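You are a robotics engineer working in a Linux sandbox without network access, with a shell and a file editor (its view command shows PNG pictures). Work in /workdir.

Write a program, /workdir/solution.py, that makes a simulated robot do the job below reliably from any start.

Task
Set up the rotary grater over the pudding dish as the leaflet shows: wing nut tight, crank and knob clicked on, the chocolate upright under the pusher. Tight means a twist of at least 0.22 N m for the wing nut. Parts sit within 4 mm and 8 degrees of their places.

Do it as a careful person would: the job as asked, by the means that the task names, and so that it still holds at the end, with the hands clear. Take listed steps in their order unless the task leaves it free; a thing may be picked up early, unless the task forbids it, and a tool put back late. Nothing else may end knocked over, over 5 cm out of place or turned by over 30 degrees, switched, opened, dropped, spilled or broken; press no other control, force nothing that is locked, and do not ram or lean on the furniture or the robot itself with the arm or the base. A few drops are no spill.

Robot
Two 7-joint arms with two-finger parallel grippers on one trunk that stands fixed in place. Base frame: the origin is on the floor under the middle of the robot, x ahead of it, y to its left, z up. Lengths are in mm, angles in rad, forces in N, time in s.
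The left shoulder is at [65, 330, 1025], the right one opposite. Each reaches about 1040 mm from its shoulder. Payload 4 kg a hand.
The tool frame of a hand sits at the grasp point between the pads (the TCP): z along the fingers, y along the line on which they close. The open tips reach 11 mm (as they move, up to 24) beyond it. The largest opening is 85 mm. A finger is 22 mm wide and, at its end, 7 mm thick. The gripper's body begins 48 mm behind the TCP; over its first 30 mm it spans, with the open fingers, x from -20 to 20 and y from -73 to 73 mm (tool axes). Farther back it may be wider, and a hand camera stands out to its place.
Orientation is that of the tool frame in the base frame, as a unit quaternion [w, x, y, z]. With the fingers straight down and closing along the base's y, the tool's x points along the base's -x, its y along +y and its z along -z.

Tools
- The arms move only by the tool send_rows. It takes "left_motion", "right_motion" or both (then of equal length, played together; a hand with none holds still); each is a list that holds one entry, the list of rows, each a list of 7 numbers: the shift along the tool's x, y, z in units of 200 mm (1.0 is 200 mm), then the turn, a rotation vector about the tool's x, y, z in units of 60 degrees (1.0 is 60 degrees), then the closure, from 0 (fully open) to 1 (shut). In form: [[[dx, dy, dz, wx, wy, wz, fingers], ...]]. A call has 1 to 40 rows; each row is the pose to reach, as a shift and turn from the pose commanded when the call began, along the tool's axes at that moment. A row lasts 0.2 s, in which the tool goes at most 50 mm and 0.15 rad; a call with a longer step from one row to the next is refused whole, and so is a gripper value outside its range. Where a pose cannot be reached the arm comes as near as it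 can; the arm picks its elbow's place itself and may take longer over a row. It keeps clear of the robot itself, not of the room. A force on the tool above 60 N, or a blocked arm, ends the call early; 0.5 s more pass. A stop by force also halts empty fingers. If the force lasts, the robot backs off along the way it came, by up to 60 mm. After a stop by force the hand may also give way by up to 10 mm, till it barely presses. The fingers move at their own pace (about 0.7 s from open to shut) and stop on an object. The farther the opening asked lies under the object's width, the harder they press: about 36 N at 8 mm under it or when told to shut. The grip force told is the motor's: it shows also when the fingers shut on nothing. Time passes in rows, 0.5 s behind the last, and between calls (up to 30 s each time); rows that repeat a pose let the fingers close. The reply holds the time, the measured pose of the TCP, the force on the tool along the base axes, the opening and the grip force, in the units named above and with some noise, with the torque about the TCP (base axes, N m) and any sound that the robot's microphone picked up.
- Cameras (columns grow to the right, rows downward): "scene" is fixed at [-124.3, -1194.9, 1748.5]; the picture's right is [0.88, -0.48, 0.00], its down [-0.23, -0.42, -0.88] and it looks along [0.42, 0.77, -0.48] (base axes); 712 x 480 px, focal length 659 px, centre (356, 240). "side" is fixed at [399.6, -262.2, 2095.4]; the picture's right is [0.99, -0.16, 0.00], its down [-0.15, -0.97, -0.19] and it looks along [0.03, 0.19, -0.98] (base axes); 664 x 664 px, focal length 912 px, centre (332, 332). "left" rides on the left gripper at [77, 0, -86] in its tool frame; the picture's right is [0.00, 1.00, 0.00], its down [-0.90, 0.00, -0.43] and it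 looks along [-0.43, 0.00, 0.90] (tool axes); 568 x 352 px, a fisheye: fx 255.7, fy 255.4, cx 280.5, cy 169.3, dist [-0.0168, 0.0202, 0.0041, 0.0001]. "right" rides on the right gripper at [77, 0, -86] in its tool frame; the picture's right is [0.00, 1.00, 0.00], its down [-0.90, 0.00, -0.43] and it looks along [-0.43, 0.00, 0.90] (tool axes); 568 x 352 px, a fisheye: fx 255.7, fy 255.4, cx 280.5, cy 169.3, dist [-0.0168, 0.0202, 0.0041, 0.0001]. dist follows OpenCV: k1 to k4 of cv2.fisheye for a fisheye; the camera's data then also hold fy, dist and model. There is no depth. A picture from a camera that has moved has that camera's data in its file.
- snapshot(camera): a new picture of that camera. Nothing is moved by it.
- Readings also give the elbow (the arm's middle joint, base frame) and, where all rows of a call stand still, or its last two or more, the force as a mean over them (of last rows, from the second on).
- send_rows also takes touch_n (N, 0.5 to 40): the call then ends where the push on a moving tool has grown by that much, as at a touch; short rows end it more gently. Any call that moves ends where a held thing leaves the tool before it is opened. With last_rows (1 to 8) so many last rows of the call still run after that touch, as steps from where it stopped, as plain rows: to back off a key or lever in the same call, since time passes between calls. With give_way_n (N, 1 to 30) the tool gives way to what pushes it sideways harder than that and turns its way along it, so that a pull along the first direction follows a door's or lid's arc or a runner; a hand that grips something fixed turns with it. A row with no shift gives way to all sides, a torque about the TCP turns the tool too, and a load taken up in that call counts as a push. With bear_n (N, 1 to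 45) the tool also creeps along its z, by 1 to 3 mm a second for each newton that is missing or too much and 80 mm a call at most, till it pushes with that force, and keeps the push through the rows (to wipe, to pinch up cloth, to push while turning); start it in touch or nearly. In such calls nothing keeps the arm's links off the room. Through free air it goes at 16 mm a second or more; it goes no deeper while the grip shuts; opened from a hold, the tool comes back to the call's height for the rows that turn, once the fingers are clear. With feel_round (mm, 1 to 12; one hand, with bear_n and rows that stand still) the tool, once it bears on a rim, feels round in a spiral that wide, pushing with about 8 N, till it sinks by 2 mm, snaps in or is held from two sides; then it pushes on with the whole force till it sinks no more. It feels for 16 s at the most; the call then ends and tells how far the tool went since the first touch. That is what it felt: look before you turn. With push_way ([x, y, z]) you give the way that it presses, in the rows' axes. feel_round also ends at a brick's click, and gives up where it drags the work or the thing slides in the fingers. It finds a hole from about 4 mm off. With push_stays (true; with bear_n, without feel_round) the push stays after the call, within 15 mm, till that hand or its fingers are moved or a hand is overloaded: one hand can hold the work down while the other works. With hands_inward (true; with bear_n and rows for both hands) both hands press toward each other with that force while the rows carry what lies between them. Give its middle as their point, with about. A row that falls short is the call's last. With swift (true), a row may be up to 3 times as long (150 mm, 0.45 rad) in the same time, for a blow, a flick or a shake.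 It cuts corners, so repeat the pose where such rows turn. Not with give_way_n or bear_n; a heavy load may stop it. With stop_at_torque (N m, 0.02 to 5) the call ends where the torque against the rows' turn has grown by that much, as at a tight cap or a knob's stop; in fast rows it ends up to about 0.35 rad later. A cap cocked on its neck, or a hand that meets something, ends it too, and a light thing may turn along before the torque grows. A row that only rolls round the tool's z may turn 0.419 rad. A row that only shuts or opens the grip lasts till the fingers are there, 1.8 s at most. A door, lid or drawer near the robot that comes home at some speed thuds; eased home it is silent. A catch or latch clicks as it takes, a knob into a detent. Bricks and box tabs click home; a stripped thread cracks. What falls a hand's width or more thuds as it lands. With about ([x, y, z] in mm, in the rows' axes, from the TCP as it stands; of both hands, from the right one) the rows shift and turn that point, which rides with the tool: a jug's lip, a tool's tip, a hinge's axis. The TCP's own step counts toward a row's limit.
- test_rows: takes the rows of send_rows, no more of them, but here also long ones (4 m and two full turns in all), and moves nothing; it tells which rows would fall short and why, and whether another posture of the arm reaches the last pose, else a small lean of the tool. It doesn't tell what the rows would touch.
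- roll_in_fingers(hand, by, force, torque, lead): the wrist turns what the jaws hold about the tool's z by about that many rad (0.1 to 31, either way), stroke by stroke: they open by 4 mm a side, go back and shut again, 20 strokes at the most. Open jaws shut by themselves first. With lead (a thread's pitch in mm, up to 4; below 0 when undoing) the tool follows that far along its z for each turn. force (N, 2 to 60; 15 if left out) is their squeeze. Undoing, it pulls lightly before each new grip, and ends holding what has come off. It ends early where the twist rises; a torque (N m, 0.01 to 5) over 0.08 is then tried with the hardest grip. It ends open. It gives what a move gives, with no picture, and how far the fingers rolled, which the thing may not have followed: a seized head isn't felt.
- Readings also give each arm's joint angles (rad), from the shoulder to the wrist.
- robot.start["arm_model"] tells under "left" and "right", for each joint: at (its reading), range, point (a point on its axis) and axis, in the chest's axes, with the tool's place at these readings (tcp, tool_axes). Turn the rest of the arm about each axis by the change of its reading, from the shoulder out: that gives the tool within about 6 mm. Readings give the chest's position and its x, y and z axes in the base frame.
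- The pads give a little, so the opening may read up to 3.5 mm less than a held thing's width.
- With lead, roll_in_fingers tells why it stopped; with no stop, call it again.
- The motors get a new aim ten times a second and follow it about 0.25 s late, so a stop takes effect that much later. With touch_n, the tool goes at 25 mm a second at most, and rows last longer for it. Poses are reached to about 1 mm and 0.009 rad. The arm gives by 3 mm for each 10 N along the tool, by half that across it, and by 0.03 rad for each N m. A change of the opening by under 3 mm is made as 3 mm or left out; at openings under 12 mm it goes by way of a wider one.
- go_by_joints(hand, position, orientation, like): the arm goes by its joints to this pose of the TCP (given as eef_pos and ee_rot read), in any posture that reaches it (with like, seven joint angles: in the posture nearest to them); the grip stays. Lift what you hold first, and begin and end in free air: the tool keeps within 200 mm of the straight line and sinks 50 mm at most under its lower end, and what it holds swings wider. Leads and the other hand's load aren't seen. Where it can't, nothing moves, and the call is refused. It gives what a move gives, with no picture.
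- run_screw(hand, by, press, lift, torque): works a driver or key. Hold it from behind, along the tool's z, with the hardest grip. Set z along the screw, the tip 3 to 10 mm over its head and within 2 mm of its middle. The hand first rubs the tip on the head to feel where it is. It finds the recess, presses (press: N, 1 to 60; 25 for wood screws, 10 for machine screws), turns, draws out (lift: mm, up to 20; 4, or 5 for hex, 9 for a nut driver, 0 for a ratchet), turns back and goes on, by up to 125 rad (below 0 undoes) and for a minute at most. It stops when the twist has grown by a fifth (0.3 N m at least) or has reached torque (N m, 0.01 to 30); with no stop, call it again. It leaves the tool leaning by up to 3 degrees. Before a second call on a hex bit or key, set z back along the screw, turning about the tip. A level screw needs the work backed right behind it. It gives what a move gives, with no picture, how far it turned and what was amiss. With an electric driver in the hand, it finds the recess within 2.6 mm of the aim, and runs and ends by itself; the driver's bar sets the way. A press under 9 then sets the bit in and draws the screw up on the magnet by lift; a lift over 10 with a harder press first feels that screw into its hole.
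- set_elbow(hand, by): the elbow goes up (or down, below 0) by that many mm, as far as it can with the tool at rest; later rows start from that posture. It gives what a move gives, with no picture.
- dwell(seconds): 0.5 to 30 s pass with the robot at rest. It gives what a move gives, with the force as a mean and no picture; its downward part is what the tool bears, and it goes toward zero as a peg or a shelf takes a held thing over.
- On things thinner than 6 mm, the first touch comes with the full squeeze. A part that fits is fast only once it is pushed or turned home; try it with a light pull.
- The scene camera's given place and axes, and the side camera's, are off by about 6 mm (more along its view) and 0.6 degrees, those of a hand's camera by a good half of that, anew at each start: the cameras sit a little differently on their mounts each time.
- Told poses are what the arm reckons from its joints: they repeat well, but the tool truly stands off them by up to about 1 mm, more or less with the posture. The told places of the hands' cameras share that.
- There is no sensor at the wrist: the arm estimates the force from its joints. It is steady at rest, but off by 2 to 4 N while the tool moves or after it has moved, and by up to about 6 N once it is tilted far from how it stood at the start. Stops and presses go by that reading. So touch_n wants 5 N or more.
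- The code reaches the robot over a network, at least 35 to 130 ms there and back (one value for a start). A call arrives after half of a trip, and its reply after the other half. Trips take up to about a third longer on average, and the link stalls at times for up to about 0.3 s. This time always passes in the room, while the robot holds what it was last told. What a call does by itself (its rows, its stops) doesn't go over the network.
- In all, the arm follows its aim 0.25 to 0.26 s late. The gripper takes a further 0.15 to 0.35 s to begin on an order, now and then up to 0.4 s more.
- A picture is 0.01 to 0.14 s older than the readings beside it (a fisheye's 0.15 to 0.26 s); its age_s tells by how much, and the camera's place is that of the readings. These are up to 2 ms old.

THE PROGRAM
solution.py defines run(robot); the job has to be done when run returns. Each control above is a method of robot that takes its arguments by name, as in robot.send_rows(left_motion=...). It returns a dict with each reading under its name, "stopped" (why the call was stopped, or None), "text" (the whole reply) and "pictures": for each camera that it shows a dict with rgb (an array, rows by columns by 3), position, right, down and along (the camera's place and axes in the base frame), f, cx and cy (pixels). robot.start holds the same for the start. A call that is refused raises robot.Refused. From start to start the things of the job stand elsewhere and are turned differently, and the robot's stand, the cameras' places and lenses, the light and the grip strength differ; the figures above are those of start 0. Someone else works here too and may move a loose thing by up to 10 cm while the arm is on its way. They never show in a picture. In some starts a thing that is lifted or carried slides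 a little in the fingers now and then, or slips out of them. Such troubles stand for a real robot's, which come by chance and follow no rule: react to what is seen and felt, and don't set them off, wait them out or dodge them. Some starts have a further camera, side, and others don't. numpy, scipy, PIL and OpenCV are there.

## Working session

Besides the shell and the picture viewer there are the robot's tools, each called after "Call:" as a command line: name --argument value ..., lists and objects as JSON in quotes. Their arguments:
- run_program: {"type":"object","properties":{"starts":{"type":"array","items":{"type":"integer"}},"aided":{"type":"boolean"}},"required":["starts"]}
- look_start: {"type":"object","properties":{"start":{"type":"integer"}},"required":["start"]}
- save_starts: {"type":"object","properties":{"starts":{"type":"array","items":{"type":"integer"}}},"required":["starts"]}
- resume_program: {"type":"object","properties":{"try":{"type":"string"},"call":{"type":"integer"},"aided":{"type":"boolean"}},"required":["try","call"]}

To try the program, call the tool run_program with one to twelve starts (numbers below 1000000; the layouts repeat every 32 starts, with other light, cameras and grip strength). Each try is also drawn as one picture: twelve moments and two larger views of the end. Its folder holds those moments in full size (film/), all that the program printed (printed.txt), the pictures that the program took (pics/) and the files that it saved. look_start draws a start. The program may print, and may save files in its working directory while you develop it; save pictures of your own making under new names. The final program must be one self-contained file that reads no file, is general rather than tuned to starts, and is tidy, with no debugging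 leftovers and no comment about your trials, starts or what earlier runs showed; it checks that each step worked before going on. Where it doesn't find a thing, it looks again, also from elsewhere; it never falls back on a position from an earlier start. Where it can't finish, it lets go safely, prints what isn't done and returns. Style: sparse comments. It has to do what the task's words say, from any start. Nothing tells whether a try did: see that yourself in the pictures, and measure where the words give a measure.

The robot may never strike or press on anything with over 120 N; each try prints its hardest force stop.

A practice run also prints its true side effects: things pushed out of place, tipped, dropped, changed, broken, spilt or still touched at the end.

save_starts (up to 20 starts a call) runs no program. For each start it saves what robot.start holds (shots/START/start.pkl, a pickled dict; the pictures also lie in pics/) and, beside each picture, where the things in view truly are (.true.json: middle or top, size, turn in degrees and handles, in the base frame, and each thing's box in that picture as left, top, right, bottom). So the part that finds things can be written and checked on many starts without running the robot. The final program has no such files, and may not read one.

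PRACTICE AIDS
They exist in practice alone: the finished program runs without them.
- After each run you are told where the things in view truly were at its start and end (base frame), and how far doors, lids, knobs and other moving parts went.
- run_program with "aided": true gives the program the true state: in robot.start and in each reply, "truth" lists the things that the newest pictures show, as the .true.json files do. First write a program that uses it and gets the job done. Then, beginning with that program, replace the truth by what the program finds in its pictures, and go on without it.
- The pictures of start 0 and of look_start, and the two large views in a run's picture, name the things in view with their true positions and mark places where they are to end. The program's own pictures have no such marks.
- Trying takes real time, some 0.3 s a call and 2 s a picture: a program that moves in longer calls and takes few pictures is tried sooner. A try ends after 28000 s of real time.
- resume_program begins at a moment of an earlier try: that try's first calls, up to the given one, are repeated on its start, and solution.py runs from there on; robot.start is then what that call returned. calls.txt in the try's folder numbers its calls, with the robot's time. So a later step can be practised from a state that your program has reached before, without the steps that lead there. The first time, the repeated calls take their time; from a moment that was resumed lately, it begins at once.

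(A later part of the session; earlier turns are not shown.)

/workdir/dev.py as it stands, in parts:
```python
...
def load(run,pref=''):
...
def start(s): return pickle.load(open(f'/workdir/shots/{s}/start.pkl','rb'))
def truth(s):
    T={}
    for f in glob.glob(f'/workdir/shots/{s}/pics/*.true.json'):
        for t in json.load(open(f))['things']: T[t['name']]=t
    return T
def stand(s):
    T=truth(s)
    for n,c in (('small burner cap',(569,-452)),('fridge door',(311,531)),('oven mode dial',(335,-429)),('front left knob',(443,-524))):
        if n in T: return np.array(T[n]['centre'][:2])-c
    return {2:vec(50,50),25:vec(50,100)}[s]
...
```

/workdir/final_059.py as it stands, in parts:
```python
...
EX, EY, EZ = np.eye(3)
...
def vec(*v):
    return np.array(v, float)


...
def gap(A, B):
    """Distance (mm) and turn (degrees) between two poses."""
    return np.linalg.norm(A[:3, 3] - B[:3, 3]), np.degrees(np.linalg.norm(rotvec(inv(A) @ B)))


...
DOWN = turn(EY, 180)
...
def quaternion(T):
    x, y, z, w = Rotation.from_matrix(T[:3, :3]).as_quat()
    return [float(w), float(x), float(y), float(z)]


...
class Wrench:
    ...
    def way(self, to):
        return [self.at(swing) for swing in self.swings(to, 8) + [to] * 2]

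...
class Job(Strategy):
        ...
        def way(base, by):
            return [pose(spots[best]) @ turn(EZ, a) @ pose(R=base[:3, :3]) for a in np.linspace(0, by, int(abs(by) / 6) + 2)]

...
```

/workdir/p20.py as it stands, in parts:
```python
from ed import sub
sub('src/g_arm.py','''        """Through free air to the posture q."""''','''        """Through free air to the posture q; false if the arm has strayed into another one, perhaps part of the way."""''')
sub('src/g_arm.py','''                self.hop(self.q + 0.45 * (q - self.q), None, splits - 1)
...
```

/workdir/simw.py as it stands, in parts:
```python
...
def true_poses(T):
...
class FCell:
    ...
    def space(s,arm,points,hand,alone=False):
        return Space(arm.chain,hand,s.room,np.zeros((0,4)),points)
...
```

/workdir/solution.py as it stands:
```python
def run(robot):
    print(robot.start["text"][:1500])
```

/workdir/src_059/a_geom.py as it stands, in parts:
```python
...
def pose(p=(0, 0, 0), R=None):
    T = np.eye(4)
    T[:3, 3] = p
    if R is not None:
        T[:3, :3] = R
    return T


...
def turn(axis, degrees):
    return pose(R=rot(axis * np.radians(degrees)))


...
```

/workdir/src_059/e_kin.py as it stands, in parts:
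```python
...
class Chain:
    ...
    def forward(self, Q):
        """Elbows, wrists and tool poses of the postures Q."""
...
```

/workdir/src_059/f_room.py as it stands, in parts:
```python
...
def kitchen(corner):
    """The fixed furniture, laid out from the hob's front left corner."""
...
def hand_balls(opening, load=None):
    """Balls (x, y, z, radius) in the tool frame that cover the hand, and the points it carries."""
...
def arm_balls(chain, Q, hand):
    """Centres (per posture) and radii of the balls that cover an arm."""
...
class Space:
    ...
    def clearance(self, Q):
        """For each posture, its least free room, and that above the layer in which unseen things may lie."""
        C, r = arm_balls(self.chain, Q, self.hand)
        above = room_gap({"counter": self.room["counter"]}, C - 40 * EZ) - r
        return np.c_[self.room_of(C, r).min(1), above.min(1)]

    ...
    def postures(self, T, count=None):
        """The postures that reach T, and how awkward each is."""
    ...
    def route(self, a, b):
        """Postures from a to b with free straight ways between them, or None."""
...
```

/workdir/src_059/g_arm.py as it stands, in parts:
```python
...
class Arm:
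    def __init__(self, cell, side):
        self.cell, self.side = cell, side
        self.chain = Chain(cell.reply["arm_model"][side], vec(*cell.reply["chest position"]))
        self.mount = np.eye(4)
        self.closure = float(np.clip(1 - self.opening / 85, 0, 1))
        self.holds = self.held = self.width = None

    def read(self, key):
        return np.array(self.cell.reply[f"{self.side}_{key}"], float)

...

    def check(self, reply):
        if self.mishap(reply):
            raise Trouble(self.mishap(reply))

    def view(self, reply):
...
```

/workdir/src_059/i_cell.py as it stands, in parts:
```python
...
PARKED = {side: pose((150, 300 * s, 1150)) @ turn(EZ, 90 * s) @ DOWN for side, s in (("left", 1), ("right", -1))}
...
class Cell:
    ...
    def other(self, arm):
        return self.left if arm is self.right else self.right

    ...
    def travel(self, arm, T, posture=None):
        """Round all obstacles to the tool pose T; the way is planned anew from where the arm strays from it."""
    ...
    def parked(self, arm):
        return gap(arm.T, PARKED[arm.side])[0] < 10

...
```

```bash
cd /workdir; cp final_059.py solution.py; grep -n "PARKED\|parked(\|\.park(" src/*.py; sed -n 1412,1455p solution.py; sed -n 846,865p solution.py; sed -n 976,992p solution.py; sed -n 2001,2040p solution.py; cat dry.py | head -70
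```

```text
src/i_cell.py:5:PARKED = {side: pose((150, 300 * s, 1150)) @ turn(EZ, 90 * s) @ DOWN for side, s in (("left", 1), ("right", -1))}
src/i_cell.py:78:    def parked(self, arm):
src/i_cell.py:79:        return gap(arm.T, PARKED[arm.side])[0] < 10
src/i_cell.py:84:            if not self.parked(arm):
src/i_cell.py:85:                self.travel(arm, PARKED[arm.side])
src/i_cell.py:87:            if self.parked(other) or other.holds:
src/i_cell.py:90:                self.travel(each, PARKED[each.side])
src/i_cell.py:133:        self.park(self.other(arm))
src/i_cell.py:140:        arm = min(self.arms, key=lambda a: self.viewpoint(a, spot, yaw, down, distance)[0] + 10 * self.parked(a))
src/i_cell.py:141:        self.park(self.other(arm))
src/j_watch.py:131:        arm = self.left if near and self.parked(self.right) else self.right
src/k_handle.py:14:        self.park(self.other(arm))
src/k_handle.py:44:        self.park(self.other(arm))
src/m_job.py:149:        self.park(self.other(arm))
src/m_job.py:263:        self.park(self.other(arm))
src/m_job.py:344:        self.park(self.other(arm))
src/m_job.py:457:                self.park(arm)

# ---------------------------------------------------------------- getting about

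PARKED = {side: pose((150, 300 * s, 1150)) @ turn(EZ, 90 * s) @ DOWN for side, s in (("left", 1), ("right", -1))}


def aimed(spot, yaw, down, distance):
    """Tool pose whose camera looks at the spot along this heading, so many degrees below the level."""
    R = (turn(EZ, yaw + 180) @ DOWN @ turn(EY, 115.5 - down))[:3, :3]
    return pose(spot - R @ (vec(77, 0, -86) + distance * vec(-0.43, 0, 0.9)), R)


class Cell:
    """The robot, the furniture, and where the parts were last seen."""

    def __init__(self, robot):
        self.robot, self.reply = robot, robot.start
        self.right, self.left = self.arms = [Arm(self, side) for side in ("right", "left")]
        self.at, self.loose = {}, set(SEATS)
        self.corner = self.room = None
        self.snapped, self.busy, self.setbacks = False, None, Counter()

    def call(self, name, **given):
        self.reply = getattr(self.robot, name)(**given)
        self.snapped |= "snap" in self.reply["text"].partition("heard")[2]
        for arm in self.arms:
            if arm.holds:
                self.at[arm.holds] = arm.T @ arm.held
        return self.reply

    @property
    def walls(self):
        return {name: planes for name, planes in self.room.items() if name != "counter"}

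    def other(self, arm):
        return self.left if arm is self.right else self.right

    def over_counter(self, P, margin=0):
        P = P[..., :2] - self.corner
        return ((P > vec(-48, 0) + margin) & (P < vec(302, 525) - margin)).all(-1)

    def on_counter(self, x, y, z=0):
        return vec(*(self.corner + (x, y)), COUNTER + z)

def kitchen(corner):
    """The fixed furniture, laid out from the hob's front left corner."""
    def at(x, y, z=0):
        return corner[0] + x, corner[1] + y, COUNTER + z

    def block(x, y0, y1, z):
        return region(((-1, 0, 0), at(x, 0)), ((0, -1, 0), at(0, y0)), ((0, 1, 0), at(0, y1)), ((0, 0, 1), at(0, 0, z)))

    return {
        "counter": block(-95, -2000, 2000, 0),
        "fridge": block(-118, 537, 2000, 2000),
        "fridge handle": block(-185, 1060, 1140, 2000),
        "hob": block(0, -2000, -35, 58),
        "pot": block(0, -2000, -255, 165),
        "back wall": block(530, -2000, 2000, 2000),
        "leaflet": region(((-0.82, 0, 0.57), at(302, 0)), ((0, 0, 1), at(0, 0, 285)), ((0, -1, 0), at(0, 30))),
        "hood": region(((-0.79, 0, -0.61), at(422, 0, 440)), ((0, 1, 0), at(0, 70)), ((0, 0, -1), at(0, 0, 440))),
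    }


    def open_between(self, a, b, margin):
        Q = np.linspace(a, b, int((np.abs(b - a) * vec(1, 1, 0.8, 0.8, 0.5, 0.5, 0.3)).sum() / 0.04) + 2)
        return (self.clearance(Q) >= margin(Q)).all()

    def route(self, a, b):
        """Postures from a to b with free straight ways between them, or None."""
        ends, rng = self.clearance(np.array([a, b])), np.random.default_rng(0)
        for wanted in (20, 8):
            def margin(Q):
                far = cdist(Q, [a, b])[..., None]
                return np.minimum(wanted, (ends - 2.5 + 10 * far + 25 * far ** 2).min(1))

            path = [a, b] if self.open_between(a, b, margin) else self.explore(a, b, margin, rng)
            if path:
                return self.shorten(path, margin, rng)
        return None

    def next_move(self, name):
        """A plan, and whether it mounts the part or only makes way for that or for a later part."""
        holding = self.holder(name)
        for part in [] if holding else later(name):
            plan = self.detours[part] < 2 and self.shut_in(part) and self.aside(part, disc(self.at["base"][:3, 3], 125))
            if plan:
                self.detours[part] += 1
                return plan, False
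        direct = self.seat_plan(name)
        if direct and (self.detours[name] > 2 or direct.cost < EASY * (2 if holding or name in self.laid else 1)):
            return direct, True
        self.detours[name] += 1
        if self.detours[name] > 8:
            raise Lost(f"there is no way to bring the {name} to its place")
        plan = (not holding and self.make_way(name)) or self.lay_anew(name, lambda at: self.seat_cost(name, at))
        if direct and (not plan or plan.name == name and plan.cost > direct.cost + 5):
            return direct, True
        plan = plan or (self.aside(name) if holding else self.clear_round(name) or self.aside(name))
        if not plan:
            self.stuck(name)
        self.laid.add(plan.name)
        return plan, False

    def set_aside(self, name, keep_clear=()):
        plan = self.aside(name, keep_clear)
        self.set_down(plan) if plan else self.stuck(name)

    def stuck(self, name):
        """With no way on, leave the part where it is and look at it anew."""
        if self.holder(name):
            self.lower(self.holder(name))
        self.missing.add(name)
        raise Trouble(f"there is no way to move the {name} as it seems to lie")


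# ---------------------------------------------------------------- the job

SWING = 58
TIGHT = 0.42

# dry run of the job on truth with a kinematic robot:  dry.py START ...
from simw import *
import traceback, os
class Refused(Exception): pass
class Fake:
    Refused=Refused
    def __init__(s,k): s.start=start(k); s.k=k
def dry(k,verbose=False):
    out=[]; t0=time.time(); N=[0]; warn=[]
    class J(Job):
        def get_bearings(s):
            s.corner=vec(396,-312)+stand(k); s.room=kitchen(s.corner); s.at=true_poses(truth(k)); s.reply=dict(s.reply); s.oriented=True; s.missing=set()
            for a in s.arms:
                Q,c=s.space(a,alone=True).postures(pose((150,300*(1 if a is s.left else -1),1150))@turn(EZ,90*(1 if a is s.left else -1))@DOWN); s.setq(a,Q[(c+2*np.linalg.norm(Q-a.q,axis=1)).argmin()])
        def setq(s,a,q,T=None):
            T=a.chain.forward(q)[2][0] if T is None else T
            s.reply[a.side+'_joint angles']=q; s.reply[a.side+'_eef_pos']=T[:3,3]; s.reply[a.side+'_ee_rot']=quaternion(T)
        def call(s,name,**g):
            N[0]+=1; s.reply=dict(s.reply,stopped=None,text='')
            if name=='go_by_joints':
                a=getattr(s,g['hand']); P=s.obstacles(); TT=a.chain.forward(np.linspace(a.q,g['like'],14))[2]
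                f=[hand_clearance(T,round(a.opening),P) for T in TT]
                if a.holds: f=np.minimum(f,[cKDTree(P).query(apply(T@a.held,CLOUD[a.holds][::3]))[0].min() for T in TT])
                if min(f)<6: warn.append(f'near{min(f):.0f}{"H" if a.holds else ""}@{out[-1][:12] if out else ""}')
                if min(f)<5.5 and os.environ.get('V'):
                    k=int(np.argmin(f)); print(a.holds,np.round(f),a.T[:3,3],'->',np.array(g['position']),'at',TT[k][:3,3],{n:round(float(hand_clearance(TT[k],round(a.opening),apply(T,CLOUD[n]))),1) for n,T in s.at.items() if n!=a.holds and hand_clearance(TT[k],round(a.opening),apply(T,CLOUD[n]))<10}, 'dq',np.abs(a.q-g['like']).max().round(2))
                s.setq(a,np.array(g['like']),read_pose({'x_ee_rot':g['orientation'],'x_eef_pos':g['position']},'x'))
            if name=='send_rows':
                for a in s.arms:
                    rows=g.get(a.side+'_motion')
                    if not rows: continue
                    assert len(rows[0])<=40, 'too many rows'
                    T0=prev=a.T
                    for i,r in enumerate(rows[0]):
                        T=T0@pose(200*vec(*r[:3]),rot(np.radians(60)*vec(*r[3:6]))); far,tu=gap(prev,T); prev=T
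                        assert far<50 and tu<8.59,('row too long',far,tu)
                        if i%3 and i<len(rows[0])-1 or far+tu<1e-6 and gap(a.T,T)[0]<1e-3: continue
                        Q=a.chain.inverse(T,np.arange(-170,171,5)); Q=Q[a.chain.slack(Q)>0] if len(Q) else Q
                        d=np.linalg.norm(Q-a.q,axis=1) if len(Q) else np.array([9])
                        if d.min()>1.3: warn.append(f'jump{d.min():.1f}@{out[-1][:12] if out else ""}')
                        s.setq(a,Q[d.argmin()] if len(Q) else a.q,T)
                    s.reply[a.side+'_opening']=max(85*(1-a.closure),s.expect if a.closure>0.99 else 0)
                if len([1 for a in s.arms if a.side+'_motion' in g])==2: s.snapped=True
            for a in s.arms:
                if a.holds: s.at[a.holds]=a.T@a.held
            return s.reply
        def take(s,p): s.expect=p.width; super().take(p)
        def turn_base(s): s.expect=22; out.append('TURN'); super().turn_base()
        def tighten(s):
            if os.environ.get("NUT"): raise Lost("stop")
            arm,tilt,q=s.nut_postures(); s.park(s.other(arm)); arm.open_to(46); s.travel(arm,wrench(s.at['base'],0,tilt)@shift(z=-45),q)
            for w in (0,30,58,30,0,-30,-58,-40): arm.go(wrench(s.at['base'],w,tilt))
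            arm.go(arm.T@shift(z=-25)); s.withdraw(arm); s.tight=True; s.at['nut']=s.at['nut']@shift(z=-6); out.append(f'tight{arm.side[0].upper()}{tilt}')
        def locate(s,*a): return True
        def locate_assembly(s,*a): s.missing.discard('base')
        def locate_in_hand(s,*a): return 1
        def watch(s,*a): pass
        def examine(s,*a): pass
        def locate_crank(s,*a): pass
        def confirm(s,*a): pass
        def check_landing(s,*a): pass
        def inspect(s,*a): return False
        def seat(s,p): out.append(show(p) if p.cost>30 else p.name[:3]+p.arm.side[0].upper()); super().seat(p)
        def set_down(s,p): out.append(f'**LAY {show(p)} up{p.goal.pose[2,:3].round(1)}**'); super().set_down(p)
        def recover(s): out.append('TROUBLE'); super().recover()
        def next_move(s,n):
            t=time.time(); r=super().next_move(n)
            if time.time()-t>25: out.append(f'({time.time()-t:.0f}s)')
            return r
    Arm.look=lambda a:None
```

Call:
save_starts --starts '[136]'

```text
shots/136: start.pkl, pics/000_scene.true.json, pics/000_right.true.json, pics/000_left.true.json, pics/000_side.true.json
```

```bash
cd /workdir; cat > v/far.py <<'EOF'
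from simw import *
import pickle
class Fake:
    Refused=Exception
    def __init__(s,k): s.start=pickle.load(open(f'shots/{k}/start.pkl','rb'))
def cell(k):
    j=Job(Fake(k)); j.corner=vec(396,-312)+stand(k%32); j.room=kitchen(j.corner); j.at=true_poses(truth(k%32)); j.reply=dict(j.reply); return j
j=cell(136)
j.reply['right_joint angles']=np.array([1.36,0.719,-0.234,1.384,-2.126,-1.531,0.103]); j.reply['right_opening']=40
q0=np.array([0.757,-0.546,0.138,1.874,0.073,1.808,0.946]); j.reply['left_joint angles']=q0
sp=j.space(j.left)
print('now',sp.clearance(q0[None]).round(0), j.right.chain.forward(j.right.q)[1].round())
print([ (k,stand(k).round().tolist()) for k in range(0,32,3)])
for p in [(150,300,1150),(130,420,1150),(100,480,1150),(120,500,1150),(60,500,1150),(100,540,1150),(40,560,1150),(100,480,1250)]:
  for yaw in (90,):
    T=pose(p)@turn(EZ,yaw)@DOWN
    Q,c=sp.postures(T,14)
    if not len(Q): print(p,yaw,'none'); continue
    q=Q[(c+2*np.linalg.norm(Q-q0,axis=1)).argmin()]
    C,r=arm_balls(j.right.chain,j.right.q,hand_balls(40)); A,ra=arm_balls(j.left.chain,q,hand_balls(85))
    g=(cdist(C[0],A[0])-r[:,None]-ra[None]).min()
    print(p,yaw,q.round(2),'elbow',j.left.chain.forward(q)[0][0].round(),'gap',round(g),'clr',sp.clearance(q[None]).round(0),'route',sp.route(q0,q) is not None and len(sp.route(q0,q)))
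for k in (6,13,18,28,29):
    s=start(k); print(k,np.round(s['left_eef_pos']),np.round(s['left_elbow']),np.round(s['right_eef_pos']),np.round(s['right_elbow']))
print(np.min([start(k)['left_elbow'] for k in range(32)],0),np.max([start(k)['left_elbow'] for k in range(32)],0),np.min([start(k)['right_elbow'] for k in range(32)],0))
EOF
PYTHONPATH=/workdir:$PYTHONPATH ./py v/far.py 2>&1 | tail -30; sed -n 1540,1565p solution.py; sed -n 1695,1700p solution.py; grep -n "parked(self.right)" -B6 -A6 solution.py
```

```text
now [[-22. 247.]] [[ 102.  213. 1189.]]
[(0, [0.0, 0.0]), (3, [50.0, 100.0]), (6, [100.0, 100.0]), (9, [0.0, 0.0]), (12, [0.0, 150.0]), (15, [0.0, 50.0]), (18, [100.0, -50.0]), (21, [0.0, 50.0]), (24, [50.0, 100.0]), (27, [50.0, 50.0]), (30, [0.0, 150.0])]
(150, 300, 1150) 90 [ 0.77 -0.55  0.14  1.87  0.07  1.81  0.94] elbow [ -93.  485. 1385.] gap -7 clr [[-22. 247.]] route 2
(130, 420, 1150) 90 [ 0.01 -0.56  0.31  1.86  0.17  1.82  1.87] elbow [-163.  337. 1381.] gap 59 clr [[ 44. 259.]] route 2
(100, 480, 1150) 90 [-0.06 -0.56  0.5   1.82  0.27  1.81  2.14] elbow [-161.  322. 1383.] gap 59 clr [[ 44. 279.]] route 2
(120, 500, 1150) 90 [ 0.1  -0.54  0.6   1.79  0.3   1.8   2.07] elbow [-151.  359. 1388.] gap 63 clr [[ 48. 266.]] route 2
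(60, 500, 1150) 90 [-0.09 -0.61  0.58  1.81  0.33  1.85  2.25] elbow [-178.  314. 1372.] gap 61 clr [[ 46. 309.]] route 2
(100, 540, 1150) 90 [ 0.08 -0.52  0.75  1.75  0.35  1.78  2.24] elbow [-144.  353. 1392.] gap 61 clr [[ 46. 279.]] route 2
(40, 560, 1150) 90 [-0.13 -0.51  0.82  1.72  0.37  1.77  2.53] elbow [-141.  311. 1394.] gap 53 clr [[ 38. 324.]] route 2
(100, 480, 1250) 90 none
6 [ 288.  596. 1208.] [  90.  364. 1443.] [ 365.  -89. 1180.] [ 128. -288. 1438.]
13 [ 212.  646. 1174.] [  81.  363. 1444.] [ 432. -157. 1121.] [ 174. -336. 1430.]
18 [ 288.  596. 1206.] [  94.  358. 1443.] [ 404. -220. 1174.] [ 170. -421. 1421.]
28 [ 208.  648. 1183.] [  85.  362. 1444.] [ 438. -142. 1121.] [ 187. -332. 1426.]
29 [169. 328. 983.] [-142.  335. 1394.] [ 306. -219. 1241.] [  61. -384. 1442.]
[-141.8   98.9 1377. ] [ 251.   443.1 1446.1] [  54.1 -429.9 1419. ]
        return [arm.look()]

    def survey(self, arm, stops):
        self.park(self.other(arm))
        arm.open_to(85)
        return [view for x, y, yaw in stops for view in self.look_at(arm, self.on_counter(x, y), yaw, 85, 290)]

    def look_closely(self, spot, yaw=0, down=70):
        """As look_at, from near, with the arm that gets there more easily."""
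        distance = max(170, (COUNTER + 172 - spot[2]) / np.sin(np.radians(down)))
        arm = min(self.arms, key=lambda a: self.viewpoint(a, spot, yaw, down, distance)[0] + 10 * self.parked(a))
        self.park(self.other(arm))
        arm.open_to(85)
        return self.look_at(arm, spot, yaw, down, distance)


# ---------------------------------------------------------------- keeping track of the things

SURVEY = ((60, 100, -60), (200, 110, -45), (200, 270, 0), (190, 420, 45), (50, 420, 90), (50, 270, 30))
LEFT_SURVEY = ((60, 400, 30), (170, 440, -45), (110, 250, 0))
LARGE, SMALL = ("base", "housing", "drum", "dish", "hopper", "crank", "pusher"), ("chocolate", "knob", "washer", "nut")
NEAR_ALIKE = {"knob": shift(z=35) @ DOWN, "hopper": turn(EZ, 90), "pusher": turn(EZ, 90)}
IN_FINGERS, SLIPPED = vec(0.7, 0.3, 0.7, 0.5, 1.5, 0.5), vec(1.5, 0.4, 1.5, 1, 3, 1)
SEATED = vec(1.5, 1.5, 1.5, 3, 3, 3)
THREE_SIDES = ((0, 80), (60, 50), (-60, 50))

    def locate(self, view, name):
        """Take a loose part's pose anew from a close picture; false if it isn't there."""
        T = self.at[name]
        match = polish([view], name, refit([view], name, T, self.at, reaches=WIDE), self.at)
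        if name in NEAR_ALIKE and (name != "knob" or abs(T[2, 2]) < 0.5):
            rival = resting(name, match.pose @ NEAR_ALIKE[name], top_under(name, T))
1678-            self.note_rest()
1679-
1680-    def find_missing(self):
1681-        """Look for the missing things round where they were, then all over the counter."""
1682-        spots = [centre(name, self.at[name])[:2] - self.corner for name in self.missing & set(self.at)]
1683-        near = [(*np.clip(p + (0, 45 * np.sign(yaw)), 0, (260, 480)), yaw) for p in spots for yaw in (-70, 0, 70)]
1684:        arm = self.left if near and self.parked(self.right) else self.right
1685-        rounds = [(arm, near), (self.other(arm), near), (self.right, SURVEY), (self.left, [(x, y, -yaw) for x, y, yaw in SURVEY])]
1686-        views = []
1687-        for arm, stops in rounds:
1688-            if self.missing and stops:
1689-                views = self.survey(arm, stops) + views[:6]
1690-                for _ in range(2):
```

```bash
cd /workdir; cat > v/fix136.py <<'EOF'
import re
def sub(f,a,b):
    s=open(f).read(); assert s.count(a)==1,(f,a,s.count(a)); open(f,'w').write(s.replace(a,b))
sub('src/g_arm.py',"        self.holds = self.held = self.width = None\n","        self.holds = self.held = self.width = None\n        self.obstructs = False\n")
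sub('src/g_arm.py',"    def check(self, reply):\n","    def check(self, reply):\n        other = self.cell.other(self)\n        other.obstructs |= \"meet the other arm\" in reply[\"text\"] and self.cell.parked(other)\n")
sub('src/i_cell.py','''PARKED = {side: pose((150, 300 * s, 1150)) @ turn(EZ, 90 * s) @ DOWN for side, s in (("left", 1), ("right", -1))}
''','''def parking(arm):
    """Where an idle hand waits; farther out once it has been in the other arm's way."""
    s = 1 if arm.side == "left" else -1
    return pose((130, 450 * s, 1150) if arm.obstructs else (150, 300 * s, 1150)) @ turn(EZ, 90 * s) @ DOWN
''')
sub('src/i_cell.py',"gap(arm.T, PARKED[arm.side])","gap(arm.T, parking(arm))")
sub('src/i_cell.py',"self.travel(arm, PARKED[arm.side])","self.travel(arm, parking(arm))")
sub('src/i_cell.py',"self.travel(each, PARKED[each.side])","self.travel(each, parking(each))")
EOF
./py v/fix136.py; head -14 src/i_cell.py; grep -n "PARKED" src/*.py dev_tail.py simw.py dry.py; ./mk.sh final; diff solution.py final_059.py
cat > v/far2.py <<'EOF'
from simw import *
import pickle
class Fake:
    Refused=Exception
    def __init__(s,k): s.start=start(k)
for k in (0,3,6,12,18,24):
    j=Job(Fake(k)); j.corner=vec(396,-312)+stand(k); j.room=kitchen(j.corner); j.at=true_poses(truth(k)); j.reply=dict(j.reply)
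    for a in j.arms:
        sp=j.space(a,alone=True); a.obstructs=False
        Q,c=sp.postures(parking(a),14); q0=Q[(c+2*np.linalg.norm(Q-a.q,axis=1)).argmin()]
        a.obstructs=True
        Q,c=sp.postures(parking(a),14); q=Q[(c+2*np.linalg.norm(Q-q0,axis=1)).argmin()]
        print(k,a.side,q.round(2),a.chain.forward(q)[0][0].round(),sp.clearance(q[None]).round(),len(sp.route(q0,q)))
    o=j.left; o.obstructs=False; j.reply['left_eef_pos']=parking(o)[:3,3]; j.reply['left_ee_rot']=quaternion(parking(o))
    for text in ('fine','out of reach: the arm would meet the other arm'):
        try: j.right.check({'text':text,'stopped':None})
        except Trouble as e: print(e,end='; ')
        print(o.obstructs,j.parked(o),end=' | ')
    print()
EOF
PYTHONPATH=/workdir:$PYTHONPATH ./py v/far2.py 2>&1 | tail -20
```

```text
# ---------------------------------------------------------------- getting about

def parking(arm):
    """Where an idle hand waits; farther out once it has been in the other arm's way."""
    s = 1 if arm.side == "left" else -1
    return pose((130, 450 * s, 1150) if arm.obstructs else (150, 300 * s, 1150)) @ turn(EZ, 90 * s) @ DOWN


def aimed(spot, yaw, down, distance):
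    """Tool pose whose camera looks at the spot along this heading, so many degrees below the level."""
    R = (turn(EZ, yaw + 180) @ DOWN @ turn(EY, 115.5 - down))[:3, :3]
    return pose(spot - R @ (vec(77, 0, -86) + distance * vec(-0.43, 0, 0.9)), R)
1066d1065
<         self.obstructs = False
1130,1131d1128
<         other = self.cell.other(self)
<         other.obstructs |= "meet the other arm" in reply["text"] and self.cell.parked(other)
1418,1421c1415
< def parking(arm):
<     """Where an idle hand waits; farther out once it has been in the other arm's way."""
<     s = 1 if arm.side == "left" else -1
<     return pose((130, 450 * s, 1150) if arm.obstructs else (150, 300 * s, 1150)) @ turn(EZ, 90 * s) @ DOWN
---
> PARKED = {side: pose((150, 300 * s, 1150)) @ turn(EZ, 90 * s) @ DOWN for side, s in (("left", 1), ("right", -1))}
1495c1489
<         return gap(arm.T, parking(arm))[0] < 10
---
>         return gap(arm.T, PARKED[arm.side])[0] < 10
1501c1495
<                 self.travel(arm, parking(arm))
---
>                 self.travel(arm, PARKED[arm.side])
1506c1500
<                 self.travel(each, parking(each))
---
>                 self.travel(each, PARKED[each.side])
0 right [-0.27 -0.49  0.33  1.84  0.15  1.77  2.16] [-129. -284. 1398.] [[ 50. 230.]] 2
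0 left [-0.27 -0.49  0.33  1.84  0.15  1.77  2.16] [-129.  283. 1398.] [[ 50. 230.]] 2
False True | the right arm is hindered; True False | 
3 right [-0.51 -0.45  0.24  1.84  0.1   1.75  2.31] [-102. -246. 1404.] [[ 50. 259.]] 2
3 left [-0.51 -0.45  0.24  1.84  0.1   1.75  2.31] [-103.  246. 1404.] [[ 50. 259.]] 2
False True | the right arm is hindered; True False | 
6 right [-0.51 -0.45  0.24  1.84  0.1   1.75  2.31] [-102. -246. 1404.] [[ 50. 294.]] 2
6 left [-0.27 -0.49  0.33  1.84  0.15  1.77  2.16] [-130.  284. 1398.] [[ 50. 294.]] 2
False True | the right arm is hindered; True False | 
12 right [-0.27 -0.49  0.33  1.84  0.15  1.77  2.16] [-130. -284. 1398.] [[ 50. 230.]] 2
12 left [-0.27 -0.49  0.33  1.84  0.15  1.77  2.16] [-130.  284. 1398.] [[ 50. 230.]] 2
False True | the right arm is hindered; True False | 
18 right [-0.27 -0.49  0.33  1.84  0.15  1.77  2.16] [-130. -284. 1398.] [[ 50. 294.]] 2
18 left [-0.27 -0.49  0.33  1.84  0.15  1.77  2.16] [-130.  284. 1398.] [[ 50. 294.]] 2
False True | the right arm is hindered; True False | 
24 right [-0.51 -0.45  0.24  1.84  0.1   1.75  2.31] [-102. -246. 1404.] [[ 50. 259.]] 2
24 left [-0.51 -0.45  0.24  1.84  0.1   1.75  2.31] [-102.  246. 1404.] [[ 50. 259.]] 2
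False True | the right arm is hindered; True False | 
```

```bash
cd /workdir; grep -n -A2 "^# -----" solution.py | grep -B2 "def \|class " | head -12; ./py -c "import ast;ast.parse(open('solution.py').read());print('ok')"; rm -rf src_061; cp -r src src_061; cp solution.py final_061.py
```

```text
15:# ---------------------------------------------------------------- poses
16-
17-def vec(*v):
--
78:# ---------------------------------------------------------------- meshes
79-
80-class Mesh:
--
152:# ---------------------------------------------------------------- pictures
153-
154-class View:
--
ok
```

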